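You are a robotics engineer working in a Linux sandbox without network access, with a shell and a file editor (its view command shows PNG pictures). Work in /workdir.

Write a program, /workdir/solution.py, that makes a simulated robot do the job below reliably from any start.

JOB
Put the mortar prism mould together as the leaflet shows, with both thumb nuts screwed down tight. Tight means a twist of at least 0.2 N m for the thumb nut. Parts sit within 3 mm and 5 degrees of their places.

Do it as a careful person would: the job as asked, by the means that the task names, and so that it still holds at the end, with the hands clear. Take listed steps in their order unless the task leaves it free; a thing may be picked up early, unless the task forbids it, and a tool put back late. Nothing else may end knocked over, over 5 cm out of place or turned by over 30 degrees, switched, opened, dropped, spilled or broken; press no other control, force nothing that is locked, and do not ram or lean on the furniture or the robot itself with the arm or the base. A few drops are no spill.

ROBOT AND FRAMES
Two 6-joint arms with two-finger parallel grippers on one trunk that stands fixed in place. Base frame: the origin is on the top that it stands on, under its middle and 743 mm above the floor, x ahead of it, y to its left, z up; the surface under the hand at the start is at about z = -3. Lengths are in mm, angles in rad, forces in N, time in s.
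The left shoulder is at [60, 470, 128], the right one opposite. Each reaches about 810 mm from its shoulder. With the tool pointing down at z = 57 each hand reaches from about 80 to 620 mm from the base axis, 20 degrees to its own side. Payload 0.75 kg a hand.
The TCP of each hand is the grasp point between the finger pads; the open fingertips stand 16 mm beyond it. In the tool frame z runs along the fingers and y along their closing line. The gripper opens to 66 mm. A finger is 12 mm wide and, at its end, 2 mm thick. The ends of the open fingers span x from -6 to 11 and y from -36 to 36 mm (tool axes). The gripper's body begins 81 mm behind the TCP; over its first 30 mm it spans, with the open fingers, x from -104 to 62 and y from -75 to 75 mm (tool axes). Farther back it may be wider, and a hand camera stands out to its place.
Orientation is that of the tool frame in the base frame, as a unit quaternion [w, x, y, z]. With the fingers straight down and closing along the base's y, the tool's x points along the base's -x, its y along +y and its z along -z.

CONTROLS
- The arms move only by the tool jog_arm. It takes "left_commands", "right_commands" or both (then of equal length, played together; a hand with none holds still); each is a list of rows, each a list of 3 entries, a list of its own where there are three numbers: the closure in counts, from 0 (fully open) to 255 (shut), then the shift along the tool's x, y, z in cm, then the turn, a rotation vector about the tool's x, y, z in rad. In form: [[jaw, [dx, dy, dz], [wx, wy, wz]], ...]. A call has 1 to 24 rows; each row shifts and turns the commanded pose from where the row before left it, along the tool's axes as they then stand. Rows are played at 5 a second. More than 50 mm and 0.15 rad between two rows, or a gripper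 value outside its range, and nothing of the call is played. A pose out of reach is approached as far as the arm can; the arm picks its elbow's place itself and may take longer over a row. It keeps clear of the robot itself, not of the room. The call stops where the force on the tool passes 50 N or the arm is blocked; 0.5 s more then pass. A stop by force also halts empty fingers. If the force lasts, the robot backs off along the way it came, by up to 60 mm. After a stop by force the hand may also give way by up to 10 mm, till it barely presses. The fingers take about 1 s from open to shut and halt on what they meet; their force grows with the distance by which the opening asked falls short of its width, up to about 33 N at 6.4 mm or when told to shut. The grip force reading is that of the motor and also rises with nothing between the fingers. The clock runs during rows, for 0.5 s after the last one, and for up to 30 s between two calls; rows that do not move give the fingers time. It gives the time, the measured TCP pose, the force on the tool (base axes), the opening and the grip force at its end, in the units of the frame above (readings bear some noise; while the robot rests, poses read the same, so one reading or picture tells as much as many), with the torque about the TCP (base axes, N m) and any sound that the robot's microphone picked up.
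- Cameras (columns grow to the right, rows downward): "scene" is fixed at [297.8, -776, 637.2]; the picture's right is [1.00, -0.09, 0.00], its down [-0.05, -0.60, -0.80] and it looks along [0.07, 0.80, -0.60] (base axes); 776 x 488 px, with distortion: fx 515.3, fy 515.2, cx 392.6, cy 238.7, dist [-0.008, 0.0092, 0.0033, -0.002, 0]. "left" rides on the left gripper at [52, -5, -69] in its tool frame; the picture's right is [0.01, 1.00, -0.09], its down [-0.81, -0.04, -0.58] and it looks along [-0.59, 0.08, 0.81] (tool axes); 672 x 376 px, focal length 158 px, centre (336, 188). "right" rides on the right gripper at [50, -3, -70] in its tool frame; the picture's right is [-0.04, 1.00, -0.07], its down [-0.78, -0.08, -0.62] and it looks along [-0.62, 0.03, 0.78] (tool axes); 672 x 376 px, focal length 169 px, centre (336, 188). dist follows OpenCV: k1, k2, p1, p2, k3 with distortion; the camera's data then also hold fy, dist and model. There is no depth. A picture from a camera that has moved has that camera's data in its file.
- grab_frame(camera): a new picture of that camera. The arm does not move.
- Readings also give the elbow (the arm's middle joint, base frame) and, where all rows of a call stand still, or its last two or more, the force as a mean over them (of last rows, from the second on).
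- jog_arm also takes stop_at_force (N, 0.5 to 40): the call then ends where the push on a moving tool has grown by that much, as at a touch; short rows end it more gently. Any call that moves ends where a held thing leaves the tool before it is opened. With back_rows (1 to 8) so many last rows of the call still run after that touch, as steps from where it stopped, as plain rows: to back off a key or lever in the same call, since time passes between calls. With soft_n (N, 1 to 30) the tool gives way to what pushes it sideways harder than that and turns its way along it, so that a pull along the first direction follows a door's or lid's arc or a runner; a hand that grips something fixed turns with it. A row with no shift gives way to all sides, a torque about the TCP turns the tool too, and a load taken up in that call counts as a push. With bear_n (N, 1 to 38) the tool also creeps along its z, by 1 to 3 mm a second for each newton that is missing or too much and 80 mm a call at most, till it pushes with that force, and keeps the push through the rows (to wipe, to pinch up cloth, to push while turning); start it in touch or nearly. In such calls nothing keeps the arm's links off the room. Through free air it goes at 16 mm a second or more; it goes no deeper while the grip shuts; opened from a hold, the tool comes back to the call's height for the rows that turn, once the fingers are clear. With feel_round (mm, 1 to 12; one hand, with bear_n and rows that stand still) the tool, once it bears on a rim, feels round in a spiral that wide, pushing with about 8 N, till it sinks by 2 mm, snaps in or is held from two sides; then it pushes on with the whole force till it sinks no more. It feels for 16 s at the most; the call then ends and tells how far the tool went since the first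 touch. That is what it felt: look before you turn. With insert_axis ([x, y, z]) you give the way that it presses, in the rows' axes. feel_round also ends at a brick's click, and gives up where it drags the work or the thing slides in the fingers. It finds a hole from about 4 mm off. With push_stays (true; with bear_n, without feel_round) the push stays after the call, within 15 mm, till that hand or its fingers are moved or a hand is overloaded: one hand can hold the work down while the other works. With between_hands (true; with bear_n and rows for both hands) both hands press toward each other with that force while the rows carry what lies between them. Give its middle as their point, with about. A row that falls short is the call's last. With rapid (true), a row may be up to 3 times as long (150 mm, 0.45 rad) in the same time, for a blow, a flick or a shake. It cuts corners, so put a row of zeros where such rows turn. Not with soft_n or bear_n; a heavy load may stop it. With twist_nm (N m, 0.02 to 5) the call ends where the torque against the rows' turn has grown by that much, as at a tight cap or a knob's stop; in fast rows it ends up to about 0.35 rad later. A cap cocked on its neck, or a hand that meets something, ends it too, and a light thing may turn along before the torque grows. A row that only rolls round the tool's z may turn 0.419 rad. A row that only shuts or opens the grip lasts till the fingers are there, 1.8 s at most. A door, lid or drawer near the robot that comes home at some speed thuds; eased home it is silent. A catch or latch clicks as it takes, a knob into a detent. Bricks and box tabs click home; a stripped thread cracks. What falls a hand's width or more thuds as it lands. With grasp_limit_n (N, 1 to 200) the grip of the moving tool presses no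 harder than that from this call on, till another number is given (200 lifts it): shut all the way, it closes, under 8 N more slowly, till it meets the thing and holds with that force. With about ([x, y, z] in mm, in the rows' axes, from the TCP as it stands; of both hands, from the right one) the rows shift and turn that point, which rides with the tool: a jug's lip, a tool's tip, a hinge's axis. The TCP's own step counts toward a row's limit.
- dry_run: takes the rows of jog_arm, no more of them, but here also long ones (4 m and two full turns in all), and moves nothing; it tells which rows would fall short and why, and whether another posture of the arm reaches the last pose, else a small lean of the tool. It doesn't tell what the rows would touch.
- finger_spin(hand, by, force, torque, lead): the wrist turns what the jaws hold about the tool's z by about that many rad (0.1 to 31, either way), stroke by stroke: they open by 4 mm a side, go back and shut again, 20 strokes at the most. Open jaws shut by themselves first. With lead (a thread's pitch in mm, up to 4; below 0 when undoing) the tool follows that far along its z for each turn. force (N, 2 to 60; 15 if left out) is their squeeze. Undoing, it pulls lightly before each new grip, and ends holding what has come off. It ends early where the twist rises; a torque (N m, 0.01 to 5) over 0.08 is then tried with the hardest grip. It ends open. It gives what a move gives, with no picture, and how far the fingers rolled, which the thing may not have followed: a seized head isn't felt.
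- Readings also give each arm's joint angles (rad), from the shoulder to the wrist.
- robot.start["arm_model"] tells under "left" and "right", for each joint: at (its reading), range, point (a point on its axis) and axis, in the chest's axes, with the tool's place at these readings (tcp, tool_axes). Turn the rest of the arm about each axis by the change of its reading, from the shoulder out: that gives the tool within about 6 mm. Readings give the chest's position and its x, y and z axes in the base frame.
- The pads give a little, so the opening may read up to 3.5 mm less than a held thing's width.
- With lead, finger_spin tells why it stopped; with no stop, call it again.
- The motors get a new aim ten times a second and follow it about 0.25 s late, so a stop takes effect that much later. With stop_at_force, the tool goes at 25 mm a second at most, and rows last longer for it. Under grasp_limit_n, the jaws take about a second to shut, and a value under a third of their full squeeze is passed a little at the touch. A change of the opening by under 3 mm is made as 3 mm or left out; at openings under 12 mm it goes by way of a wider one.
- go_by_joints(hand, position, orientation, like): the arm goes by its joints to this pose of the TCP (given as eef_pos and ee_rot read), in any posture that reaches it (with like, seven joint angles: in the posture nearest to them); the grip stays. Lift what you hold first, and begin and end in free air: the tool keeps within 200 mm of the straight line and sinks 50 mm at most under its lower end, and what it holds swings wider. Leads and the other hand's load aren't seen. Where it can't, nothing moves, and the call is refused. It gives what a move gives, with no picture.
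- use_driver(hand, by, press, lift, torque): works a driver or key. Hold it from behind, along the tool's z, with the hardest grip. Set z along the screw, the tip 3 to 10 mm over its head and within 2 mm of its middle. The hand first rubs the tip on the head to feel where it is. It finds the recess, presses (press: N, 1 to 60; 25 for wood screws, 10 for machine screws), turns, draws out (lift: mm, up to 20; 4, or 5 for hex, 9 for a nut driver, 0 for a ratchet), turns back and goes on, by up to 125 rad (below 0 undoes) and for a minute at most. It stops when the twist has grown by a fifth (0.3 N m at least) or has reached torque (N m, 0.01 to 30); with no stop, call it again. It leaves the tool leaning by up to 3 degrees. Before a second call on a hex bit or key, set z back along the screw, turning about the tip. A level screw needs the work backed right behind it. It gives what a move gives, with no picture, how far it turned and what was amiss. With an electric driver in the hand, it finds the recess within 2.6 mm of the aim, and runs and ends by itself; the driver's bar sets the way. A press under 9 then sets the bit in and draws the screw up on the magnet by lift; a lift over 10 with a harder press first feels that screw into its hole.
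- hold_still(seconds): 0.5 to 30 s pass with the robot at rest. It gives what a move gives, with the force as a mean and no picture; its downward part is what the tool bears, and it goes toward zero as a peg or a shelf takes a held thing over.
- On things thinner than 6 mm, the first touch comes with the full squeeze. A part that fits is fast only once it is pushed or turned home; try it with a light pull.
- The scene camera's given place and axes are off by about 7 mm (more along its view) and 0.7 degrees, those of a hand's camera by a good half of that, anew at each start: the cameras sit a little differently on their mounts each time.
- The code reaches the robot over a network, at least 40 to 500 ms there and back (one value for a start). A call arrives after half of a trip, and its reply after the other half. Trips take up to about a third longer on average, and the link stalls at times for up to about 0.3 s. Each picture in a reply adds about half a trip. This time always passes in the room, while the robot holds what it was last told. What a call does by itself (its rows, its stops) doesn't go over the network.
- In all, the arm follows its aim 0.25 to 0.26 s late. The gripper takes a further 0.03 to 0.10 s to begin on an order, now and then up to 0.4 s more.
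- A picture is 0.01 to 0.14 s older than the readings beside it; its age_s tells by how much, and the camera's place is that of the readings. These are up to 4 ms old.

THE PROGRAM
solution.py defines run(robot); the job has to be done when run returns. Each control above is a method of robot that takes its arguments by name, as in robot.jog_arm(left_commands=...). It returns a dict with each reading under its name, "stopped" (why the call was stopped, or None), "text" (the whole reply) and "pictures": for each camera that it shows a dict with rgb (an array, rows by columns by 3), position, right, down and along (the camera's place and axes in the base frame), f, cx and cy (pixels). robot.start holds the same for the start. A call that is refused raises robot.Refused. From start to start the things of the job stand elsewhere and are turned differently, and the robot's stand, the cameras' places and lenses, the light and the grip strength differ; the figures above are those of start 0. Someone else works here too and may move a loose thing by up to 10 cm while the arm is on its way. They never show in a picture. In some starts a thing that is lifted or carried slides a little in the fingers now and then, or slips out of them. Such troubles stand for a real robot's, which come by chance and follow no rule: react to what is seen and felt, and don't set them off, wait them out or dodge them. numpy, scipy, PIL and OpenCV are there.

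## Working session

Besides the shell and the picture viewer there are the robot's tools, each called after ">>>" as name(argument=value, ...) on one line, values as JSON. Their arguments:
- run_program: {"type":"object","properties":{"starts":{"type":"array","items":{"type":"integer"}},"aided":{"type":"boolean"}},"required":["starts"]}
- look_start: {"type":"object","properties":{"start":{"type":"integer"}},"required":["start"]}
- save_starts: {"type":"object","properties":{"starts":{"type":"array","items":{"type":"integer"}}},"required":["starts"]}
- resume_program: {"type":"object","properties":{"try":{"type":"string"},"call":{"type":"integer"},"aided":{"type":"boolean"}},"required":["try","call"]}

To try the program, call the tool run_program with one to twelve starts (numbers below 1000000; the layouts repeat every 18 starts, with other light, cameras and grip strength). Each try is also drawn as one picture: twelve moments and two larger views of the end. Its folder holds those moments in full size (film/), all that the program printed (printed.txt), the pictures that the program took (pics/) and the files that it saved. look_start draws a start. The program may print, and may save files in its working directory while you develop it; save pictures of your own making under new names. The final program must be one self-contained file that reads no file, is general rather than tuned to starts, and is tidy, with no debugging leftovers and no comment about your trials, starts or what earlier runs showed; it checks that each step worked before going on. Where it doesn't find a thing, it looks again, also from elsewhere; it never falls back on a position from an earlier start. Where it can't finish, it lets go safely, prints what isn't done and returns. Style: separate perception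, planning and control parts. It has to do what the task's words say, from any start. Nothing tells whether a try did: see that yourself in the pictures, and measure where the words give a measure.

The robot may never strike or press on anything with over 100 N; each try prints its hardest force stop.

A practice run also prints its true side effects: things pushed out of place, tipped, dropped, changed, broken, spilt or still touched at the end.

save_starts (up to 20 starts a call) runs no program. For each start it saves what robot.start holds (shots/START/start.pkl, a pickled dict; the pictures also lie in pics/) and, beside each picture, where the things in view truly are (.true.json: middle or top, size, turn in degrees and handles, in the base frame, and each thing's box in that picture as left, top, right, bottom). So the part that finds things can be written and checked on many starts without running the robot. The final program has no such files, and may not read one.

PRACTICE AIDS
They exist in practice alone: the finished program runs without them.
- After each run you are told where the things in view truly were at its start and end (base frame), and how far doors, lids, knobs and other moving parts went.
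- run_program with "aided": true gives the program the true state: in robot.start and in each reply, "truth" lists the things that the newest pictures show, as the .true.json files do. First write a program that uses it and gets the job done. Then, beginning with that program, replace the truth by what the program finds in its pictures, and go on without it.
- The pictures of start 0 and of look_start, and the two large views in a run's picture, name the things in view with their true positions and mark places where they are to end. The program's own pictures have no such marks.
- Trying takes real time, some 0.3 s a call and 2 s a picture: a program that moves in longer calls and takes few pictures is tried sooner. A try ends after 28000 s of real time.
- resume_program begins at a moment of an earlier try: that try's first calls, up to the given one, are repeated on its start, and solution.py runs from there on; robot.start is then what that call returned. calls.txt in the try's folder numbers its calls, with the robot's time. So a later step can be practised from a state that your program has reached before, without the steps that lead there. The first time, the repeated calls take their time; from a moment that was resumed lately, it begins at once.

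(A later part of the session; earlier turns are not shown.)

```bash
cd /workdir/dev; cat src/50_plan.py
```

```text
# ======================================================================================
# Planning
# ======================================================================================

# One hand takes a part by a grasp (the tool's pose in the part's frame) of some kind, and sets it on a place.
Move = namedtuple("Move", "side kind part grasp place")

EDGEWISE = "edgewise"                    # the kind of grasp for a part that has fallen over
FULL_OPENING = 66.0
HOVER, LOW_HOVER = 75.0, 45.0
MOVE_COST = 4.0
# Where the left hand looks at first (the right one likewise): x, y, the camera's height and its yaw.
SURVEY = ((250, 440, 290, 1.4), (430, 400, 290, 0.0), (420, 200, 290, -0.9), (230, 350, 270, -0.7), (250, 240, 280, 0.6),
          (300, 130, 240, 2.3), (360, 0, 290, 1.2), (300, -20, 330, 0.0), (240, -40, 250, -0.9), (290, 40, 260, -2.2))


def grip_width(part, kind=None):
    return (EDGE_WIDTH if kind == EDGEWISE else GRIP_WIDTH)[part.name] * part.size


def approach_opening(part, kind=None):
    return grip_width(part, kind) + (16 if part.name == NUT else 20)


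def nut_grasp(size, yaw, tilt):
    """Taken from its side, the head lies near the fingertips, so that they keep off the bench."""
    head = shift(z=size * (NUT_TOP + HEAD_BOTTOM) / 2)
    return head @ down(yaw) @ turn(y=tilt) @ (shift(z=-4) if abs(tilt) < 30 * DEG else shift(-2, 0, -8))


def grasps(part, where):
    """The ways to hold a part that rests in this pose: (kind, grasp, dislike).

    Grasps of one kind hold the part alike, since they differ only by its symmetry.
    """
    if part.name == NUT:
        yaws = [(yaw * DEG, 0.0) for yaw in range(0, 360, 30)]
        if abs(where[2, 2]) < 0.8:
            yaws = [(heading(where[2]) + (half + roll) * DEG, (roll / 10) ** 2) for half in (0, 180) for roll in range(-18, 19, 9)]
        for tilt in (0, 10, -10, 20, -20, 45, -45, 52, -52, 60, -60, 75, -75, 90, -90, 110, -110, 135, -135):
            yield from ((tilt, nut_grasp(part.size, yaw, tilt * DEG), dislike + 2 * (abs(tilt) > 90)) for yaw, dislike in yaws)
        return
    wall = shift(z=(WALL_HEIGHT - 9) * part.size)
    if part.name == PLATE:
        wall = wall @ shift((WALL_INNER + WALL_OUTER) / 2 * part.size) @ turn(z=math.pi / 2)
    asides = (0, -16, 16, -26, 26) if lean(where) > 20 * DEG else (0,)
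    for flip, tilt, aside in itertools.product((0, 1), range(-40, 41, 10), asides):
        grasp = wall @ shift(aside) @ down(flip * math.pi) @ turn(y=tilt * DEG) @ shift(-3)
        yield (flip * (part.name == PLATE), tilt), grasp, ((tilt - 15) / 35) ** 2 + (aside / 20) ** 2


def edge_grasps(part):
    """A fallen end plate is taken by its foot, and a divider by its long edges, leaving room for the other hand."""
    if part.name == PLATE:
        spots = [shift((FOOT_END - 18) * part.size, 0, FOOT_TOP / 2 * part.size) @ turn(z=math.pi / 2)]
    else:
        spots = [shift(z=WALL_HEIGHT / 2 * part.size) @ turn(z=yaw) for yaw in (0, math.pi)]
    liked = 30 * (part.name == DIVIDER)
    for spot, yaw, tilt in itertools.product(spots, (0, math.pi), range(-40, 41, 10)):
        grasp = spot @ turn(x=math.pi / 2) @ down(yaw) @ shift(-tilt * liked / 130) @ turn(y=tilt * DEG) @ shift(-5, 0, -12)
        yield EDGEWISE, grasp, ((abs(tilt) - liked) / 15) ** 2


def before(tool, distance):
    """The pose from which a tool comes to this one: from above, or along its pads if they lean much."""
    roll = tool[2, 1] * is_rolled(tool)
    return shift(*distance * unit(UP - roll * tool[:3, 1])) @ tool


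def is_rolled(tool):
    return abs(tool[2, 1]) > 0.35


class Planner:
    """Chooses hands, grasps, stops on the way and paths that keep clear of everything."""

    def __init__(self, scene, models):
        self.scene, self.models = scene, models
        self.variation = 0                   # another number gives other places to set things down

    def room(self, model, postures, balls, ignored=None, others=()):
        """For each posture, the gap between the arm with these balls on its tool and the nearest thing."""
        points = []
        for joints in postures:
            elbow, wrist = model.chain(joints)[2][[2, 4]]
            points.append(np.vstack([carry(model.tool(joints), balls[:, :3]), np.linspace(wrist, elbow, 7)]))
        points = np.vstack(points)
        gaps = [thing.distance(points) for thing in (*self.scene.obstacles(), *others) if thing is not ignored]
        gaps = np.min(gaps + [points[:, 2] - self.scene.bench.height.value], 0)
        return (gaps.reshape(len(postures), -1) - np.r_[balls[:, 3], [45] * 7]).min(1)

    @staticmethod
    def headroom(model, tool):
        """How far the tool can go up."""
        for height in np.arange(HOVER, 0, -10):
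            if model.leeway(model.joints_for(before(tool, height))) > 0:
                return height
        return 0.0

    def outlook(self, model, tool, part):
        """This pose of a tool, drawn back till its camera sees both ends of a part."""
        back = shift(*8 * unit(tool[:3, 0] * (1, 1, 0)))
        for _ in range(10):
            seen, joints = carry(inverse(tool @ model.mount()), part.outline()), model.joints_for(back @ tool)
            if ((-seen[:, 1] / seen[:, 2]).max() < 0.75 * model.half_view or model.leeway(joints) < 0
                    or self.room(model, [joints], hand_balls(approach_opening(part)))[0] < 15):
                break
            tool = back @ tool
        return tool

    def drawn_in(self, model, tool, load):
        """This pose of a tool, drawn toward the shoulder till that can lift the load, as far as the way is free."""
        inward = shift(*10 * unit((model.shoulder - tool[:3, 3]) * (1, 1, 0)))
        points = carry(tool, load.outline()) + 3 * UP
        while model.burden(model.joints_for(tool), load.weight) > 0.2:
            points = carry(inward, points)
            if min(thing.distance(points).min() for thing in self.scene.obstacles()) < 2:
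                break
            tool = inward @ tool
        return tool

    def holds(self, part, place, manner=None, others=()):
        """The best hold of each hand and kind on a part at this place: {(side, kind): (cost, grasp)}."""
        where, balls, best = place_pose(place), hand_balls(approach_opening(part, manner)), {}
        choices = edge_grasps(part) if manner == EDGEWISE else grasps(part, where)
        choices = [(kind, grasp, dislike) for kind, grasp, dislike in choices if (where @ grasp)[2, 2] < -0.4]
        if part.name == NUT and place.entry:
            choices = [(tilt, grasp, 1.5 * math.sqrt(abs(tilt))) for tilt, grasp, _ in choices if abs(tilt) < 30]
        for side, model in self.models.items():
            found, postures = [], []
            for kind, grasp, dislike in choices:
                if norm(carry(where @ grasp, (0, 0, -model.lengths[2])) - model.shoulder) > sum(model.lengths[:2]) + 20:
                    continue
                path = [model.joints_for(before(where @ grasp, z)) for z in (0, max(LOW_HOVER, place.entry + 20))]
                leeway = min(model.leeway(joints) for joints in path)
                if leeway > 0.02:
                    strain = 3 * math.exp(model.burden(path[0], part.weight) / 0.7)
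                    found.append((kind, grasp, dislike + strain + 7 * math.exp(-leeway / 0.15)))
                    postures += path
            gaps = self.room(model, postures, balls, part, others).reshape(-1, 2).min(1) if found else []
            for (kind, grasp, cost), gap in zip(found, gaps):
                cost += 2 * math.exp(-gap / 3)
                if gap > -7 and cost < best.get((side, kind), (math.inf,))[0]:
                    best[side, kind] = cost, grasp
        return best

    def easiest(self, part, place, manner=None):
        """The best hold on a part at this place, as a route of one move."""
        routes = [(cost, [Move(*key, part, grasp, place)]) for key, (cost, grasp) in self.holds(part, place, manner).items()]
        return min(routes, key=lambda route: route[0], default=(math.inf, []))

    def is_free(self, part, place):
        """Whether a part has room at a place."""
        points = carry(place_pose(place), part.size * part.shape.samples[::3, :3])
        return all(thing.distance(points).min() > (3 if place.entry else 38 if thing.name == RACK else 22)
                   for thing in self.scene.obstacles() if thing not in (part, place.parent) and not (place.entry and (thing.fitted or thing.name not in KIT)))

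    def rests(self, part, count):
        """Free places to set a part down, so as to take it anew or with the other hand."""
        scene, random = self.scene, np.random.default_rng(self.variation)
        attitudes = [np.eye(4)] + [scene.lying(NUT)] * (part.name == NUT)
        places = [Place(scene.base, shift(x, y), 0) for x in (-25, 25) for y in (-55, 0, 55) if part.name == NUT]
        for _ in range(60 * count):
            x, y, yaw = random.uniform(110, 480), random.normal(0, 150), random.uniform(0, 2 * math.pi)
            places.append(Place(scene.bench, shift(x, y) @ turn(z=yaw) @ attitudes[len(places) % len(attitudes)], 0))
        return list(itertools.islice(filter(partial(self.is_free, part), places), count))

    def route(self, part, first_holds, goals, direct=True):
        """The cheapest way from one of the first holds to one of the goals: its cost and its moves."""
        places = [None] + [goal for goal in goals if self.is_free(part, goal)]
        holds, count = [first_holds] + [self.holds(part, place) for place in places[1:]], len(places) - 1
        cost, moves = self.cheapest(part, places, holds, count, direct)
        if cost > 2 * MOVE_COST + 2 and holds[0] and any(holds[1:]):
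            rests = self.rests(part, 40)
            cost, moves = self.cheapest(part, places + rests, holds + [self.holds(part, r) for r in rests], count, direct)
        return cost, moves

    def way_out(self, part):
        """How to draw a part into the open: a hand, its pose with shut fingertips on the part, and the shift."""
        things = [thing for thing in self.scene.obstacles() if thing not in (part, part.parent)]
        points, lengths, found = part.outline(), np.arange(0, 201, 10), []
        tips = part.middle() + UP * (14 + 50 - part.distance([part.middle() + 50 * UP])[0])
        for yaw in heading(part.pose()[:, 2]) + np.arange(16) * math.pi / 8:
            ways = [turn(z=yaw) @ shift(length) @ turn(z=-yaw) for length in lengths]
            gaps = np.array([min(thing.distance(carry(way, points)).min() for thing in things) for way in ways])
            gains = np.where(np.minimum.accumulate(gaps) > min(gaps[0], 4) - 3, gaps.clip(None, 25) - lengths / 20, -math.inf)[3:]
            way = ways[3 + gains.argmax()]
            for (side, model), half, tilt in itertools.product(self.models.items(), (0, math.pi), (0, 0.5)):
                tool = shift(*tips) @ down(yaw + half) @ shift(z=14) @ turn(y=tilt) @ shift(z=-14)
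                postures = [model.joints_for(where) for where in (before(tool, LOW_HOVER), tool, way @ tool)]
                leeway = min(map(model.leeway, postures))
                if leeway > 0.05 and gains.max() > -math.inf and self.room(model, postures, hand_balls(0), part).min() > -3:
                    found.append((gains.max() + 5 * min(leeway, 0.6) - tilt, side, tool, way))
        if not found:
            raise Trouble(f"no hand can get at the {part.name}")
        return max(found, key=lambda entry: entry[0])[1:]

    def meeting(self, model, part):
        """A posture in which an arm holds out its load so that the other can take it by its wall, and that one's move."""
        scene, random, found = self.scene, np.random.default_rng(self.variation), []
        opening = grip_width(part, EDGEWISE) + 8
        for x, y, z, yaw, roll, tilt in random.uniform((220, -70, 110, 0, 0.7, -0.7), (440, 70, 240, 6.3, 0.9, 0.7), (1500, 6)):
            tool = shift(x, y, z) @ down(yaw) @ turn(x=roll * np.sign(part.pose()[1, 2])).T @ turn(y=tilt)
            joints, where = model.joints_for(tool), tool @ part.pose()
            leeway = min(model.leeway(joints), model.leeway(model.joints_for(tool @ shift(z=-LOW_HOVER))))
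            if where[1, 2] * np.sign(model.shoulder[1]) > -0.5 or leeway < 0.1 or len(found) > 150:
                continue
            if self.room(model, [joints], np.vstack([hand_balls(opening), (0, 0, 0, 90)]))[0] > 10:
                place = Place(scene.bench, inverse(scene.bench.pose()) @ where, 0)
                found += [(cost + 7 * math.exp(-leeway / 0.15) + z / 100, joints, Move(side, kind, part, grasp, None))
                          for (side, kind), (cost, grasp) in self.holds(part, place, None, [scene.hand(tool, opening)]).items()
                          if side != model.side]
        if not found:
            raise Trouble("the hands can't meet")
        return min(found, key=lambda entry: entry[0])[1:]

    def stroke(self, model, nut):
        """The tool's attitude at the start of a stroke that turns a nut, and the wrist's roll at its start and end.

        The tool leans no more than the arm's reach demands. Then its strokes are short, so that
        its pads stay nearly flat on the head.
        """
        top = carry(nut.matrix(), (0, 0, NUT_TOP))
        out = unit((top - model.shoulder) * (1, 1, 0))
        for tilt in np.arange(30) * DEG:
            joints = model.joints_for(shift(*top) @ turn(*tilt * np.cross(out, UP)) @ down(heading(out)))
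            if joints[2] > 0.4:
                break
        rolls = np.linspace(model.limits[5, 0] + 0.2, model.limits[5, 1] - 0.2, 60)
        postures = [np.r_[joints[:5], roll] for roll in rolls]
        level = np.array([abs(model.tool(posture)[2, 1]) for posture in postures]) < math.sin(9 * DEG)
        gaps = self.room(model, postures, hand_balls(approach_opening(nut))[12:], nut)
        runs = [list(run) for good, run in itertools.groupby(range(len(rolls)), lambda k: level[k] and gaps[k] > 0) if good]
        if not runs:
            raise Trouble("the hand has no room to turn the nut")
        run = max(runs, key=len)
        return pose(model.tool(postures[run[0]])[:3, :3]), rolls[run[0]], rolls[run[-1]]

    @staticmethod
    def cheapest(part, places, holds, goal_count, direct):
        """Dijkstra's search from the first place to one of the goals, which come next in the list."""
        frontier, closed = {0: (0.0, [])}, set()
        while frontier:
            here = min(frontier, key=lambda index: frontier[index][0])
            cost, moves = frontier.pop(here)
            if 0 < here <= goal_count:
                return cost, moves
            closed.add(here)
            for there in set(range(0 if here or direct else goal_count + 1, len(places))) - closed:
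                for key in holds[here].keys() & holds[there].keys():
                    (taking, grasp), (setting, other) = holds[here][key], holds[there][key]
                    total = cost + MOVE_COST + taking + setting
                    if total < frontier.get(there, (math.inf,))[0]:
                        place = places[there]._replace(local=places[there].local @ pose(other[:3, :3] @ grasp[:3, :3].T))
                        frontier[there] = total, moves + [Move(*key, part, grasp, place)]
        return math.inf, []

    def viewpoint(self, model, target, height, yaw, aside):
        """A posture whose camera looks at the target from that height, as steeply as the arm can; or None."""
        out = unit((target - model.shoulder) * (1, 1, 0))
        for back in range(0, 400, 15):
            tilt = np.cross(out, UP) * 0.7 * math.atan2(back, height)
            tool = (shift(*target + height * UP - back * out) @ turn(*tilt) @ down(heading(out) + yaw)
                    @ shift(aside) @ shift(*-model.given_mount[:3, 3]))
            joints = model.joints_for(tool)
            if model.leeway(joints) > 0.15 and self.room(model, [joints], hand_balls(FULL_OPENING))[0] > 30:
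                return joints
        return None

    @staticmethod
    def gate(model, joints, height, radius):
        """The posture with the tool raised to a height and the wrist drawn in to a radius."""
        tool = model.reckoned(joints)
        out = (carry(tool, (0, 0, -model.lengths[2])) - model.shoulder) * (1, 1, 0)
        step = UP * max(20, height - tool[2, 3]) - unit(out) * max(0, norm(out) - radius)
        return model.solve(shift(*step) @ tool).clip(model.limits[:, 0] + 0.1, model.limits[:, 1] - 0.1)

    def path(self, model, start, end, opening, load, others):
        """Postures that lead from start to end with room to spare."""
        balls = hand_balls(opening)
        if load:
            balls = np.vstack([balls, np.pad(load.outline(), ((0, 0), (0, 1)))])
        paths = [[end]]
        for height, radius in ((140, 540), (170, 470), (210, 380), (260, 480), (150, 300)):
            first, last = (self.gate(model, joints, height, radius) for joints in (start, end))
            paths += [[first, end], [last, end], [first, last, end]]
        at_ends, best = self.room(model, [start, end], balls, None, others), (-math.inf, None)
        for path in paths:
            postures = np.vstack([np.linspace(a, b, 3 + int(joint_distance(a, b) / 30)) for a, b in zip([start] + path, path)])
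            if min(model.leeway(joints) for joints in path[:-1] or [end]) < min(0, model.leeway(end)):
                continue
            wanted = [min(25, at_ends[0] - 3 + 0.1 * joint_distance(start, joints),
                          at_ends[1] - 3 + 0.1 * joint_distance(end, joints)) for joints in postures]
            spare = (self.room(model, postures, balls, None, others) - wanted).min()
            if spare >= 0:
                return path
            best = max(best, (spare, path), key=lambda outcome: outcome[0])
        if best[0] < -18:
            raise Trouble(f"the {model.side} arm has no free way")
        return best[1]
```

```bash
cd /workdir/dev; cat src/60_control.py
```

```text
# ======================================================================================
# Control
# ======================================================================================

STIFFNESS = np.array([150, 150, 125, 60, 80, 60])      # N m per rad, about
FRICTION = np.array([0, 1.8, 1.4, 0, 0.2, 0])          # N m, about
MOST_LEAD = np.array([0.085, 0.11, 0.11, 0.2, 0.15, 0.2])


class Arm:
    """Moves one arm.

    Its joints are soft and stick, so their aims lead the readings by an amount that is found by
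    feedback. Waist, shoulder and elbow stick most; the wrist makes up for their sideways error.
    """

    def __init__(self, robot, side):
        self.robot, self.side = robot, side
        self.model = ArmModel(robot.start, side)
        self.reading = robot.start
        self.aim = self.joints()
        self.wrist_lead = np.zeros(3)
        self.idle_lead = np.zeros(6)         # at which the joints are slack hereabouts
        self.following = np.full(3, 0.5)     # the share of its last steps that each big joint made
        self.jaw = 0
        self.load = None                     # the part in the hand

    def joints(self):
        return self.model.read(self.reading)

    def tool(self):
        return self.model.tool(self.joints())

    def opening(self):
        return self.reading[self.side + "_gripper_width"]

    def weight(self):
        return self.load.weight if self.load else 0.0

    def friction(self):
        """About what the joints' friction adds to the force reading on the way down, in N."""
        return FRICTION @ np.abs(np.linalg.solve(self.model.jacobian(self.joints(), self.tool()[:3, 3]), (0, 0, 1000, 0, 0, 0)))

    def pressing(self):
        """About how hard the hand and its load bear on what is under them, in N."""
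        return self.reading[self.side + "_ft_force"][2] + self.weight() - self.friction()

    def pulling(self):
        return -self.pressing() - 2 * self.friction()

    def picture(self):
        return self.robot.grab_frame(camera=self.side)["pictures"][self.side]

    def view_of(self, picture):
        """The view of a picture from a place of its own."""
        self.model.forget_drift(0.5)
        return View(self.model, picture, self.opening())

    def look(self):
        return View(self.model, self.picture(), self.opening())

    def play(self, aims):
        """Send the aim through these postures, one row each, or more rows where they lie far apart."""
        rows = []
        for aim in aims:
            for count in itertools.count(1):
                poses = [self.model.reckoned(joints) for joints in np.linspace(self.aim, aim, count + 1)]
                steps = [inverse(a) @ b for a, b in zip(poses, poses[1:])]
                if all(norm(s[:3, 3]) < 45 and norm(rotation_vector(s)) < 0.145 for s in steps):
                    break
            rows += [[self.jaw, (s[:3, 3] / 10).tolist(), rotation_vector(s).tolist()] for s in steps]
            self.aim = np.array(aim)
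        for first in range(0, len(rows), 24):
            self.send(rows[first:first + 24])
        if (np.abs(self.aim - self.joints() - self.sag_lead(self.aim)) > MOST_LEAD).any():
            self.give_in()

    def send(self, rows):
        self.reading = self.robot.jog_arm(**{self.side + "_commands": rows})
        if self.reading["stopped"]:
            self.aim, self.idle_lead = self.joints(), np.zeros(6)
            raise Trouble(f"the {self.side} arm was {self.reading['stopped']}")
        if "out of reach" in self.reading["text"]:
            self.give_in()
        if self.load and self.opening() < 2:
            raise Trouble(f"the {self.load.name} slipped out of the {self.side} hand")

    def give_in(self):
        """Put the aim where the arm is. Rows can't be trusted with that, since they only shift the aim."""
        self.aim, self.idle_lead = self.joints(), np.zeros(6)
        tool = self.model.reckoned(self.aim)
        orientation = np.roll(Rotation.from_matrix(tool[:3, :3]).as_quat(), 1)
        with contextlib.suppress(self.robot.Refused):
            self.reading = self.robot.go_by_joints(hand=self.side, position=tool[:3, 3].tolist(), orientation=orientation.tolist(),
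                                                   like=list(self.reading[self.side + "_joint angles"]))
            say('   gave in', ((self.aim - self.joints()) * 1e3).round())  # DEV
        raise Trouble(f"the {self.side} arm doesn't follow its aim")

    def roll(self, angle):
        """Turn the wrist alone to this angle. Gives the torque against it at the end, friction included."""
        step = angle - self.aim[5]
        count = math.ceil(abs(step) / 0.4 + 1e-9)
        self.aim[5] = angle
        self.send([[self.jaw, [0, 0, 0], [0, 0, step / count]]] * count)
        return -np.sign(step) * self.tool()[:3, 2] @ self.reading[self.side + "_moment"]

    def choose_opening(self, opening):
        """The fingers go there during the next move."""
        self.jaw = round(255 * (1 - min(opening, FULL_OPENING) / FULL_OPENING))

    def set_opening(self, opening):
        """Move the fingers with the arm relaxed, so that it doesn't spring aside. The wrist's roll stays."""
        self.play([np.r_[(self.joints() + self.idle_lead)[:5], self.aim[5]]])
        self.wrist_lead = self.idle_lead[3:].copy()
        self.choose_opening(opening)
        self.play([self.aim] * 2)

    def sag_lead(self, joints):
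        """The lead with which the joints bear the load."""
        lever = self.model.jacobian(joints, self.model.reckoned(joints)[:3, 3])[2]
        return lever / 1000 * self.weight() / STIFFNESS

    def swing(self, joints):
        """Go to a posture by the joints' shortest way."""
        end = joints + self.sag_lead(joints)
        count = math.ceil(joint_distance(self.aim, end) / (28 if self.load else 40))
        share = (1 - np.cos(np.linspace(0, math.pi, count + 3)[1:])) / 2
        self.play(self.aim + share[:, None] * (end - self.aim))
        self.learn_idle_lead(1.0)
        self.wrist_lead = (self.sag_lead(joints) + 0.7 * self.idle_lead)[3:]
        self.following[:] = 0.5

    def learn_idle_lead(self, share):
        """In free air, the leads lie round the idle ones; those of shoulder and elbow scatter widely."""
        lead = (self.aim - self.joints() - self.sag_lead(self.aim)) * (1, 0.4, 0.4, 1, 1, 1)
        self.idle_lead += share * (lead - self.idle_lead)

    def slide(self, goal, pace=12.0):
        """Take the tool to a pose along a straight line, at about that many mm a row."""
        start, lead = self.tool(), self.aim - self.joints()
        count = math.ceil(max(norm(difference(goal, start) * (1, 1, 1, 300, 300, 100)), 1) / pace)
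        self.play([self.model.joints_for(between(start, goal, (k + 1) / count)) + lead for k in range(count)])

    def nudge(self, miss, point, rise=0.0, stir=0.0, steady=False):
        """One step of feedback that makes up for the miss at a point, and goes up or down by the rise.

        With stir, the wrist also takes the point round a circle that wide and twists a little.
        A steady step leaves waist and elbow alone, since they move by jerks.
        """
        before = self.joints()
        effect = self.model.jacobian(np.maximum(before, (-4, -4, 0.25, -4, 0.2, -4)), point)
        sideways = effect[[0, 1, 5]]
        correction, travel = np.linalg.solve(effect, np.c_[miss, (0, 0, rise, 0, 0, 0)]).T[:, :3]
        slack = np.array([0.003, 0.002, 0.003])
        step = travel + 0.7 * (correction - correction.clip(-slack, slack))
        if steady:
            step = np.array([0, rise / effect[2, 1], 0])
        step *= 0.04 / max(0.04, abs(step[2]))
        step += (1 - self.following) * step.clip((-0.002, -0.004, -0.002), (0.002, 0.004, 0.002))
        expected = self.following * step
        wrist = before[3:] + np.linalg.solve(sideways[:, 3:], miss[[0, 1, 5]] - sideways[:, :3] @ expected)
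        aim = np.r_[self.aim[:3] + step, wrist + self.wrist_lead]
        angle = np.arange(14 if stir else 0) * math.pi / 5
        circle = stir * np.array([np.cos(angle), np.sin(angle), 0.012 * np.sin(1.5 * angle)])
        self.play([aim + np.r_[0, 0, 0, turns] for turns in np.linalg.solve(sideways[:, 3:], circle).T] + [aim])
        after = self.joints()
        self.wrist_lead = (self.wrist_lead + (0.8, 0.45, 0.9) * (wrist - after[3:])).clip(-0.05, 0.05)
        made = ((after - before)[:3] * step + 1e-6 * self.following) / (step ** 2 + 1e-6)
        self.following += 0.6 * (made.clip(0, 1) - self.following)
        say('       nudge', fmt(miss), 'rise %.1f stir %.1f' % (rise, stir), 'z %.1f' % self.tool()[2, 3], 'press %.1f' % self.pressing(), self.following.round(1), ((self.aim - after) * 1e3).round())  # DEV

    def miss(self, goal, frame):
        """For a frame that rides with the tool: its height over its goal, its other miss, and its place."""
        now = self.tool() @ frame
        miss = difference(goal, now)
        return -miss[2], miss * (1, 1, 0, 1, 1, 1), now[:3, 3]

    def settle(self, goal, frame=np.eye(4), across=0.8, within=1.5):
        """Nudge till the frame lies at its goal, or rests on something. Gives the height left."""
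        behind, (_, miss, point) = 0.0, self.miss(goal, frame)
        if norm(miss[3:5]) > 3 * DEG:
            self.slide(pose(goal[:3, :3], point) @ inverse(frame), 6.0)
        for _ in range(22):
            height, miss, point = self.miss(goal, frame)
            touching = self.pressing() > 4
            there = abs(height) < within or (height > 0 and behind > 6 and touching)
            if there and (np.abs(miss) < (1 + 1.5 * touching) * pose_spread(across, 1, 1.5 * DEG, across * DEG)).all():
                break
            if height > -within and self.pressing() > 12:
                break
            rise = 0.0 if there else float(np.clip(-0.65 * height, -14, 14))
            self.nudge(miss, point, rise)
            self.learn_idle_lead(0.25)
            behind = max(0.0, 0.8 * behind - rise - (height - self.miss(goal, frame)[0]))
        return self.miss(goal, frame)[0]

    def drag(self, goal):
        """Take most of a standing load's weight and slide it along the bench."""
        if norm((goal - self.tool())[:2, 3]) > 1:
            for _ in range(3):
                self.nudge(np.zeros(6), self.tool()[:3, 3], 5.0, steady=True)
            self.slide(goal, 6.0)

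    def lift(self, rise, frame=np.eye(4)):
        """Go straight up out of a seat, without dragging on it while the joints take the load."""
        goal = shift(z=rise) @ self.tool() @ frame
        self.following[:] = 0
        for _ in range(25):
            height, miss, point = self.miss(goal, frame)
            if height > 0:
                return
            if self.pulling() > 15:
                break
            self.nudge(miss, point, 5.0)
        raise Trouble(f"the {self.side} hand doesn't come up")

    def insert(self, seat, frame, entry, home, depth=math.inf, guided=False):
        """Lower a frame into its seat, till it rests less than the home height over it. Gives the height left.

        It waits to be in line before the height of the entry, stirs gently where it hangs, and goes
        no further than the depth below the entry. Where it is guided, it lets the seat lead it.
        """
        behind, stirs, waits = 0.0, 0, 0
        for _ in range(80):
            height, miss, point = self.miss(seat, frame)
            resting = behind > 4 and self.pressing() > 0.5 * self.weight() + 2
            if (resting and height < home) or stirs > 8 or height < entry - depth:
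                break
            off = norm(miss[:2]) + 50 * abs(miss[5])
            step, stir = (min(8.0, max(2.0, 0.5 * (height - entry - 3))) if height > entry - 3 else 3.5), 0.0
            if entry and entry < height < entry + 2 + 2 * off and off > 0.8 + 0.06 * waits and not resting:
                step, waits = 0.0, waits + 1
            elif resting:
                stirs += 1
                step, stir = 1.0 * (self.pressing() < self.weight() + 5), 0.9 + 0.25 * stirs
            steady = entry - 4 < height < entry + 6 and entry > 0 and off < 4
            if height < entry - 4:
                miss[:2] -= miss[:2].clip(-0.5, 0.5)
            say('     ins h %.1f behind %.1f' % (height, behind))  # DEV
            self.nudge(miss * (0, 0, 0, 1, 1, 0) if guided else miss, point, -step, stir, steady)
            sunk = height - self.miss(seat, frame)[0]
            behind = max(0.0, 0.9 * behind + step - sunk) if not stir else 5.0 * (sunk < 1)
            stirs *= sunk < 2.5
        return self.miss(seat, frame)[0]

    def bear_down(self):
        """Press lightly on what the fingers hold."""
        for _ in range(4):
            if self.pressing() < 1:
                self.nudge(np.zeros(6), self.tool()[:3, 3], -2.0)
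```

```bash
cd /workdir/dev; cat src/70_job.py
```

```text
# ======================================================================================
# The job
# ======================================================================================

MOST_TROUBLES = 25
MOST_MISSES = 3                                        # before a part is set down and taken anew
HOME = {PLATE: 3.2, DIVIDER: 7.0, NUT: 11.0}           # a part that rests less high over its seat is in it
TIGHT = 0.26                                           # N m beyond the wrist's friction


def is_tight(torques):
    """The readings scatter: it takes two that are high enough, or one that is well so."""
    return sum(int(torque > TIGHT) + int(torque > 1.3 * TIGHT) for torque in torques) > 1


class Job:
    def __init__(self, robot):
        self.robot = robot  # DEV
        self.arms = {side: Arm(robot, side) for side in ("left", "right")}
        self.scene = Scene()
        self.planner = Planner(self.scene, {side: arm.model for side, arm in self.arms.items()})
        self.arm = self.arms["left"]         # the one at work
        self.move = None                     # by which it holds its load
        self.misses = 0                      # how often that load didn't go in
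        self.finger_sightings = []

    # ---- getting about

    def travel(self, arm, joints):
        others = [self.scene.hand(other.tool(), other.opening()) for other in self.arms.values() if other is not arm]
        for posture in self.planner.path(arm.model, arm.joints(), joints, arm.opening(), arm.load, others):
            arm.swing(posture)
            say('       swung', arm.side, posture, fmt(six(arm.tool())))  # DEV

    def park(self, arm):
        joints = arm.model.solve(shift(290, math.copysign(540, arm.model.shoulder[1]), 210) @ down())
        if joint_distance(arm.joints(), joints) > 40:
            self.travel(arm, joints)

    def use(self, side):
        """Get the other arm out of the way of this one."""
        for arm in self.arms.values():
            if arm.side != side:
                self.park(arm)
        self.arm = self.arms[side]
        return self.arm

    def over(self, tool):
        return before(tool, self.planner.headroom(self.arm.model, tool))

    def go_to(self, tool):
        self.arm.model.forget_drift()
        self.travel(self.arm, self.arm.model.joints_for(tool))

    def rise(self, carefully):
        top = self.over(self.arm.tool())
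        self.arm.lift(carefully)
        self.arm.slide(top)

    # ---- looking

    def picture_of(self, target, height, yaw, aside=0.0):
        """A picture of a place by the arm at work, in a list that is empty if it can't get there."""
        joints = self.planner.viewpoint(self.arm.model, np.array(target, float), height, yaw, aside)
        if joints is None:
            return []
        if not self.arm.load:
            self.arm.choose_opening(FULL_OPENING)
        self.travel(self.arm, joints)
        return [self.arm.picture()]

    def views_of(self, target, height, yaws):
        """Look at a place with the arm that holds something, or else the nearer one."""
        if not self.arm.load and abs(target[1]) > 40:
            self.use("left" if target[1] > 0 else "right")
        return [self.arm.view_of(picture) for yaw in yaws for picture in self.picture_of(target, height, yaw, 70)]

    def survey(self, variation):
        """Look over the whole bench with both hands; find the arms' errors and all things."""
        scene, pictures = self.scene, defaultdict(list)
        for (side, sign), (x, y, height, yaw) in itertools.product((("left", 1), ("right", -1)), SURVEY):
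            pictures[self.use(side)] += self.picture_of((x, sign * y, 0), height + 30 * abs(variation), sign * yaw + variation / 2)
        self.finger_sightings = self.finger_sightings or [fit_mount(arm.model, pictures[arm], arm.opening()) for arm in pictures]
        views = [arm.view_of(picture) for arm in pictures for picture in pictures[arm]]
        scene.establish(views, self.finger_sightings)
        self.hunt(views, np.mean([part.middle() for part in scene.parts if not part.held] or [(300, 0, 0)], 0))

    def hunt(self, views, about):
        """Look for missing parts from ever more places, till all are found."""
        scene, places = self.scene, []
        for radius in (200, 300, 450, 800):
            if not scene.missing() or scene.base not in scene.parts:
                return
            for yaws in ((-1.5, 0.1), (0.8, -0.8), (-0.1, 1.5)):
                places.append(scene.least_seen(views, about, places))
                views += self.views_of(places[-1], 210, yaws)
            self.search(views, about, radius)
        if scene.missing():
            scene.parts = [part for part in scene.parts if part.held]
            raise Trouble("a part isn't to be found")

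    def search(self, views, about, radius):
        scene = self.scene
        scene.review(views)
        if scene.base in scene.parts and scene.missing():
            for names, tumbled in (((PLATE, DIVIDER), False), ((PLATE, DIVIDER), True), ((NUT,), True)):
                scene.search(views, names, tumbled, partial(near_on_bench, about, radius))
            scene.review(views)
        for view in views[-4:]: note('around', view, scene)  # DEV

    def look_around(self, about, height=225):
        """Bring what is known up to date round a place."""
        about = np.r_[about[:2], 10]
        views = self.views_of(about, height, (-2.3, -0.8, 0.4, 1.9))
        self.search(views, about, 220)
        self.hunt(views, about)

    def see_load(self):
        """Look how the load lies in the hand now."""
        view, part = self.arm.look(), self.arm.load
        part.place(self.arm.model, part.pose(), IN_HAND)
        if part.name == DIVIDER and self.move.kind != EDGEWISE and abs(self.scene.follow_end(view, part, False)) > 6:
            self.misses += 2
        mark = self.scene.refit([view], part)
        note('load', view, self.scene, '%.2f' % mark, fmt(part.error.value), self.arm.opening())  # DEV
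        return view

    def take_bearings(self, views):
        """Find how the hand stands to the mould."""
        base = self.scene.base
        base.place(base.parent, base.local(), PLAY[BASE])
        mark = self.scene.refit(views, base)
        note('bearings', views[-1], self.scene, '%.2f' % mark, fmt(base.error.value), fmt(self.arm.model.drift.value))  # DEV
        if mark < 0.3:
            raise Trouble("the base isn't where it was")

    # ---- handling

    def reach(self, move):
        """Bring the open fingers round a part, looking at it on the way."""
        arm, part, views = self.arms[move.side], move.part, []
        self.arm, self.move = arm, move
        arm.choose_opening(approach_opening(part, move.kind))
        start = self.over(part.pose() @ move.grasp)
        self.go_to(self.planner.outlook(arm.model, start, part) if part.name == DIVIDER and not is_rolled(start) else start)
        for height, across, within in ((34, 3.0, 4.0), (0, 0.9, 1.5)):
            views.append(arm.look())
            if part.fitted:
                self.take_bearings(views)
            mark = self.scene.refit(views, part)
            note('pick', views[-1], self.scene, '%.2f' % mark, fmt(part.error.value), fmt(arm.model.drift.value))  # DEV
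            if mark < SEEN:
                raise Trouble(f"the {part.name} isn't where it was")
            goal = before(part.pose() @ move.grasp, height)
            if is_rolled(goal) or (height and norm((goal - arm.tool())[:2, 3]) > 12):
                arm.slide(goal, 5.0)
            if arm.settle(goal, across=across, within=within) > 7:
                raise Trouble(f"the fingers don't get down to the {part.name}")

    def grip(self, part):
        self.arm.set_opening(0)
        if not self.has_hold(part):
            raise Trouble(f"the fingers missed the {part.name}")

    def has_hold(self, part):
        return abs(self.arm.opening() - grip_width(part, self.move.kind)) < 3.7

    def take(self, move):
        part = move.part
        self.reach(move)
        self.grip(part)
        say('   closed', self.arm.opening(), grip_width(part, move.kind), fmt(difference(part.pose() @ move.grasp, self.arm.tool())))  # DEV
        offset = difference(inverse(self.arm.tool()) @ part.pose() @ move.grasp, np.eye(4))
        self.arm.load, self.misses = part, 0
        part.place(self.arm.model, twist(offset * (1, 0, 1, 0, 1, 0)) @ inverse(move.grasp), IN_HAND)

    def pick(self, move):
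        arm = self.use(move.side)
        move.part.tries += 1
        self.take(move)
        move.part.tries = 0
        arm.drag(self.planner.drawn_in(arm.model, arm.tool(), move.part))
        self.rise(16 if move.part.name == DIVIDER else 8)
        self.see_load()

    def draw_out(self, part):
        """A part that the fingers can't get round is drawn into the open under their tips, and then looked for."""
        self.scene.parts.remove(part)
        side, tool, way = self.planner.way_out(part)
        say('DRAW OUT', part.name, self.robot.n, side, tool[:3, 3], way[:3, 3])  # DEV
        arm = self.use(side)
        arm.choose_opening(3)
        self.go_to(self.over(tool))
        arm.settle(shift(z=-10) @ tool, across=2.0)
        arm.slide(way @ arm.tool(), 5.0)
        self.rise(6)
        self.look_around(arm.tool()[:3, 3])

    def hand_over(self):
        """A part that was picked up lying goes to the other hand, which can stand it up."""
        giver, part, held, bench = self.arm, self.arm.load, self.move, self.scene.bench
        self.misses += 1
        joints, move = self.planner.meeting(giver.model, part)
        say('MEET', self.robot.n, joints, fmt(six(giver.model.tool(joints))), move.kind, move.grasp[:3, 3])  # DEV
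        self.travel(giver, joints)
        self.see_load()
        in_hand = part.pose()
        part.place(bench, inverse(bench.pose()) @ giver.tool() @ in_hand, LOOSE)
        try:
            self.take(move)
        except Trouble:
            part.place(giver.model, in_hand, IN_HAND)
            self.arm, self.move = giver, held
            self.withdraw(self.arms[move.side])
            raise
        self.misses = MOST_MISSES
        self.withdraw(giver)
        self.see_load()

    def withdraw(self, arm):
        """Take a hand away from the part that the other one holds."""
        arm.load = None
        arm.set_opening(arm.opening() + 8)
        arm.slide(arm.tool() @ shift(z=-LOW_HOVER), 6.0)
        self.park(arm)

    def lower(self, place):
        """Tells whether the load came to rest in the place."""
        home = HOME[self.arm.load.name] if place.entry else 10.0
        return self.arm.insert(place_pose(place), self.arm.load.pose(), place.entry, home) < home

    def lower_into_grooves(self, place):
        """An end that catches tips the divider in the fingers. That isn't felt, so the camera looks for it."""
        arm, part = self.arm, self.arm.load
        for depth in (4, 10, math.inf):
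            left = arm.insert(place_pose(place), part.pose(), place.entry, HOME[DIVIDER], depth, guided=depth > 10)
            if left < HOME[DIVIDER]:
                return True
            if drop := self.scene.follow_end(arm.look(), part, True):
                part.place(arm.model, part.pose() @ shift(math.copysign(1.7, drop * part.pose()[0, 0])), SIDEWAYS)
            if drop or left > place.entry - depth:
                return False

    def put(self, place):
        """Lower the load into a place, and keep hold of it."""
        arm, part = self.arm, self.arm.load
        self.go_to(self.over(place_pose(place) @ inverse(part.pose())))
        for heights in ((22, 8), (8,), (8,)):
            views = []
            for height in heights:
                arm.settle(shift(z=place.entry + height) @ place_pose(place), part.pose(), across=2.0, within=0.3 * height)
                views.append(self.see_load())
                if place.parent is self.scene.base:
                    self.take_bearings(views)
            if self.lower_into_grooves(place) if part.name == DIVIDER and place.entry else self.lower(place):
                say('   inserted %.1f' % arm.miss(place_pose(place), part.pose())[0])  # DEV
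                return
            say('   not inserted %.1f' % arm.miss(place_pose(place), part.pose())[0])  # DEV
            arm.lift(place_pose(place)[2, 3] + place.entry + 6 - carry(arm.tool(), part.outline())[:, 2].min(), part.pose())
            self.misses += 1
            if self.misses >= MOST_MISSES or not place.entry:
                break
        raise Trouble(f"the {part.name} doesn't go into its place")

    def release(self, place):
        """Count the load as standing in a place from now on."""
        part, self.arm.load = self.arm.load, None
        height = (self.arm.tool() @ part.pose() - place_pose(place))[2, 3] * (part.name == NUT and place.entry > 0)
        part.place(place.parent, shift(z=height) @ place.local, FLAT)
        self.scene.register(part)

    def let_go(self, part):
        """Open the fingers, rise, and see that the part stays where it is."""
        scene, seat = self.scene, part.seat
        self.arm.set_opening(approach_opening(part, self.move.kind))
        self.rise(6)
        view = self.arm.look()
        if part.fitted:
            self.take_bearings([view])
        mark = agreement([view], part, scene.parts) if part.fitted else scene.refit([view], part)
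        say('   left %.2f' % mark, fmt(part.error.value), truth_of(self, part))  # DEV
        scene.register(part)
        if mark < SEEN or part.seat != seat:
            raise Trouble(f"the {part.name} didn't stay where it was put")

    def turn_nut(self, start, end, stride, friction):
        """One stroke. It ends where the nut holds against it, and then gives the torques of the last strides."""
        torques = []
        for angle in np.linspace(start, end, 1 + math.ceil((end - start) / stride))[1:]:
            torque = self.arm.roll(angle) - friction
            say('     turn %.1f torque %.2f' % (angle, torque), self.arm.reading[self.arm.side + '_eef_pos'], self.arm.reading[self.arm.side + '_ft_force'], self.arm.opening())  # DEV
            torques = (torques + [torque]) * bool(torque > TIGHT / 2)
            if len(torques) > 2 or is_tight(torques):
                break
        return torques

    def screw(self, nut):
        """Turn the nut between the fingers down its stud, stroke by stroke, till it is tight.

        Near the end the strides are short, since pads that slip for long walk off the head.
        """
        arm, seat = self.arm, seats(self.scene.base, NUT)[nut.seat]
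        attitude, start, end = self.planner.stroke(arm.model, nut)
        rubbing = 0.5 * math.sin(lean(attitude))           # N m with which leaning pads rub on the head
        say('   stroke', start, end, 'tilt %.1f' % (180 - lean(attitude) / DEG))  # DEV
        frictions, unseen, stalls = [], math.inf, 0
        for turned in np.arange(0, 12 * 2 * math.pi, end - start):
            arm.set_opening(approach_opening(nut) - 5)
            frictions.append(arm.roll(start))
            if unseen > 4:
                self.take_bearings([arm.look()])
                unseen = 0.0
                say('     height %.1f' % height_over(nut, seat), truth_of(self, nut))  # DEV
            height = np.clip(height_over(nut, seat), 0, 8)
            head = carry(place_pose(seat), (0, 0, height + nut.size * (NUT_TOP + HEAD_BOTTOM) / 2))
            arm.settle(shift(*head) @ attitude, shift(z=9 - 0.7 * height), across=0.7)
            self.grip(nut)
            if turned < 10:
                arm.bear_down()
            torques = self.turn_nut(start, end, 3.0 if height > 3.5 and turned < 20 else 0.25, np.median(frictions) + rubbing)
            unseen, stalls = unseen + end - start, (stalls + 1) * bool(torques)
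            if height < 4 and (is_tight(torques) or stalls > 4):
                nut.tight = True
                return
            if stalls > 4:
                break
        raise Trouble("the thumb nut doesn't get tight")

    # ---- the order of the work

    def first_move(self, part, goals):
        """The cheapest way to begin with a part, if need be by standing it up: its cost and moves."""
        planner, place = self.planner, resting_place(part)
        holds = planner.holds(part, place)
        if part.name != NUT and not holds:
            return planner.easiest(part, place, EDGEWISE)
        return planner.route(part, holds, goals) if goals else planner.easiest(part, place)

    def fetch(self, name):
        """Pick up that loose part of this name which has the easiest way to a seat, or else what blocks the seats."""
        scene = self.scene
        routes = [self.first_move(part, scene.free_seats(name)) for part in scene.loose(name)]
        if not any(moves for _, moves in routes):
            routes += [self.first_move(part, []) for other in KIT for part in scene.loose(other)
                       if scene.base.distance(part.outline()).min() < 3]
        _, moves = min(routes, key=lambda route: route[0])
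        part = moves[0].part if moves else scene.loose(name)[0]
        say('ROUTE', name, self.robot.n, part.middle(), [(m.side, m.kind, place_pose(m.place)[:3, 3].round()) for m in moves])  # DEV
        if moves and part.tries < MOST_MISSES:
            self.pick(moves[0])
        else:
            self.draw_out(part)

    def deliver(self, direct=True):
        """Take the load to its seat or to a stop on the way there; failing that, set it aside."""
        planner, (side, kind, part, grasp, origin) = self.planner, self.move
        slip, holds = part.pose() @ grasp, {(side, kind): (0.0, grasp)}
        direct = (direct and part.name == self.undone()[0] and self.misses < MOST_MISSES
                  and norm(slip[:3, 3]) < 18 and norm(rotation_vector(slip)) < 15 * DEG)
        moves = (planner.route(part, holds, self.scene.free_seats(part.name), direct)[1]
                 or planner.route(part, holds, planner.rests(part, 40))[1])
        if not moves and kind != EDGEWISE:
            raise Trouble(f"there is no place for the {part.name}")
        place = moves[0].place if moves else origin
        say('DELIVER', part.name, self.robot.n, [(m.side, m.kind, place_pose(m.place)[:3, 3].round()) for m in moves])  # DEV
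        self.put(place)
        self.release(place)
        if part.name == NUT and part.fitted:
            self.screw(part)
        self.let_go(part)

    def tighten(self, nut):
        _, moves = self.planner.easiest(nut, Place(nut.parent, nut.local(), STUD_TOP))
        if not moves:
            raise Trouble("no hand can reach the thumb nut")
        self.use(moves[0].side)
        self.reach(moves[0])
        self.screw(nut)
        self.let_go(nut)

    def slack_nuts(self):
        return [nut for nut in self.scene.named(NUT) if nut.fitted and not nut.tight]

    def undone(self):
        """The parts that aren't yet as the leaflet shows, in its order."""
        return [name for name, count in KIT.items()
                for _ in range(count - sum(part.fitted and (part.tight or name != NUT) for part in self.scene.named(name)))]

    def step(self):
        if self.arm.load and self.move.kind == EDGEWISE and self.misses < MOST_MISSES:
            self.hand_over()
        elif self.arm.load:
            self.deliver()
        elif self.undone()[0] == NUT and self.slack_nuts():
            self.tighten(self.slack_nuts()[0])
        else:
            self.fetch(self.undone()[0])

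    def back_off(self, keep_load):
        """After trouble, get the hand clear; a load that isn't kept is set down right there. Gives that place."""
        arm, place = self.arm, self.arm.tool()[:3, 3]
        load, arm.load = arm.load, None
        self.scene.parts = [part for part in self.scene.parts if part is not load]
        arm.play([arm.joints() + arm.idle_lead] * 5)
        if load and self.has_hold(load) and keep_load:
            arm.load = load
            self.scene.parts.append(load)
        elif load and self.has_hold(load):
            arm.model.strength -= 0.5 * (arm.model.burden(arm.joints(), load.weight) > -0.5)
            height = carry(arm.tool(), load.outline())[:, 2].min() - self.scene.bench.height.value[0]
            arm.settle(shift(z=-height) @ arm.tool(), across=5.0)
        if not arm.load and arm.jaw == 255 and arm.opening() > 3:
            arm.set_opening(arm.opening() + 12)
        if place[2] < 110:
            self.rise(6)
        return place

    def work(self):
        """Go on step by step, and look again after each trouble. Tells whether the job is done."""
        troubles, in_a_row = 0, 0
        for _ in range(200):
            try:
                if in_a_row and self.scene.base in self.scene.parts:
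                    self.look_around(self.back_off(in_a_row < 2))
                in_a_row = 0
                save(self, 'step')  # DEV
                if self.scene.base not in self.scene.parts:
                    self.survey(math.sin(2.0 * troubles))
                    report(self)  # DEV
                elif self.undone():
                    self.step()
                else:
                    self.look_around(self.scene.base.middle(), 250)
                    if not self.undone():
                        return True
            except Trouble as trouble:
                print(f"Trouble: {trouble}.")
                say('TROUBLE', self.robot.n, trouble); report(self)  # DEV
                troubles, in_a_row = troubles + 1, in_a_row + 1
                self.planner.variation = troubles
                if troubles > MOST_TROUBLES:
                    break
        return False

    def stand_back(self):
        """Set down what is still held, and take both hands away."""
        steps = [partial(self.back_off, True), partial(self.deliver, False)] * bool(self.arm.load) + [partial(self.back_off, False)]
        for step in steps + [partial(self.park, arm) for arm in self.arms.values()]:
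            try:
                step()
            except Trouble as trouble:
                print(f"Trouble: {trouble}.")


def run(robot):
    job = Job(robot)
    done = job.work()
    job.stand_back()
    print("The mould is put together." if done else "Not done: " + ", ".join(job.undone() or ["the last check"]) + ".")
```

```bash
cd /workdir/dev; ./build.sh devhooks.py devrun.py devdrop.py; cat sum.sh dr.sh brief.sh; cat devhooks.py
```

```text
#!/bin/bash
for r in "$@"; do echo "== $r"; grep -E "ROUTE|TROUBLE|inserted|\] end|END|   left |stroke|closed" /workdir/runs/$r/out.txt | awk '/^ROUTE/{s=$0; gsub(/array\(\[[^]]*\]\)/,"",s); gsub(/\.[0-9]+/,"",s); gsub(/[ ,'"'"'()]+/," ",s); printf "\n%s:",substr(s,7); next} /\] end/{if ($3+0!=0) printf " E%s",$3; next} /not inserted/{printf " NOT%s",$3; next} /inserted/{printf " in%s",$2; next} /   left /{printf " L%s",$2; next} /stroke/{printf " S%.1f/t%s",$3-$2,$5; next} /closed/{next} {printf " <%s>",substr($0,1,90)}'; echo; done
#!/bin/bash
grep -E "ROUTE|TROUBLE|inserted|   left |END|differs|DROP|MEET|  new |gave in|out of reach" ../runs/$1/out.txt | sed -n '/ROUTE/,$p' | sed -E "s/array\(\[[^]]*\]\)//g; s/(-?[0-9]+)\.[0-9]+([] ,])/\1\2/g; s/novelty.*0\./a/; s/\[[^]]*\|[^]]*\]//g; s/ +/ /g; s/mould //; s/truth differs/T/; s/['(),]//g" | cut -c1-110 | awk '/^ROUTE|^TROUBLE/{printf "\n"} {printf "%s;",$0}' | cut -c1-330; echo
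#!/bin/bash
# brief.sh RUN [pattern]
grep -E "${2:-ROUTE|TROUBLE|inserted|closed|   left |END|differs|Error|height|stopped|sound|heard}" /workdir/runs/$1/out.txt | cut -c1-${3:-170}
# ---- development only ----
import pickle, time, builtins
np.set_printoptions(suppress=True, linewidth=200, precision=2)
_out = open('out.txt', 'w')
def say(*a):
    builtins.print(*a, file=_out, flush=True)
def fmt(six):
    return '[' + ' '.join('%.1f' % v for v in six[:3]) + ' | ' + ' '.join('%.2f' % (v / DEG) for v in six[3:]) + ']'
def six(T): return np.r_[T[:3, 3], rotation_vector(T)]
def draw(view, parts, name=None, z=2):
    im = cv2.resize(np.ascontiguousarray(view.rgb[:, :, ::-1]).astype(np.uint8), None, fx=z, fy=z, interpolation=cv2.INTER_CUBIC)
    for part in parts:
        if part.held and part.parent is not view.model: continue
        _, px, n, tr = view.visible_edges(part, parts)
        if not len(px): continue
        o, c = view.find_edges(px, n, 2.5, part.shape.brass)
        for u, ok in zip(px, (abs(o) < .8) & (c > .3)):
            cv2.circle(im, tuple((((u + .5) * z - .5) * 16).round().astype(int)), 12, (0, 255, 0) if ok else (0, 0, 255), -1, cv2.LINE_AA, 4)
    if name: cv2.imwrite(name + '.jpg', im, [cv2.IMWRITE_JPEG_QUALITY, 90])
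    return im
class Spy:
    def __init__(s, robot): s._r = robot; s.start = robot.start; s.Refused = robot.Refused; s.n = 0; s.log = []; s.t = 0; s.last = robot.start
    def __getattr__(s, name):
        def call(**k):
            r = getattr(s._r, name)(**k); s.n += 1; s.last = r; s.t = r.get('t', s.t); s.log.append((name, k, r))
            extra = [l for l in r['text'].split('\n') if not l.startswith(('left_', 'right_', 'chest', 't:', 'taken', 'right joints', 'left joints', 'truth'))]
            if r['stopped'] or extra: say('   #%d' % s.n, name, r['stopped'], extra)
            return r
        return call
    def dump(s): pickle.dump((s.start, s.log), open('log.pkl', 'wb'))
_count = itertools.count()
def note(tag, view, scene, *a):
    n = next(_count); say('  [%03d]' % n, tag, *a); draw(view, scene.parts, 'v%03d_%s' % (n, tag))
```

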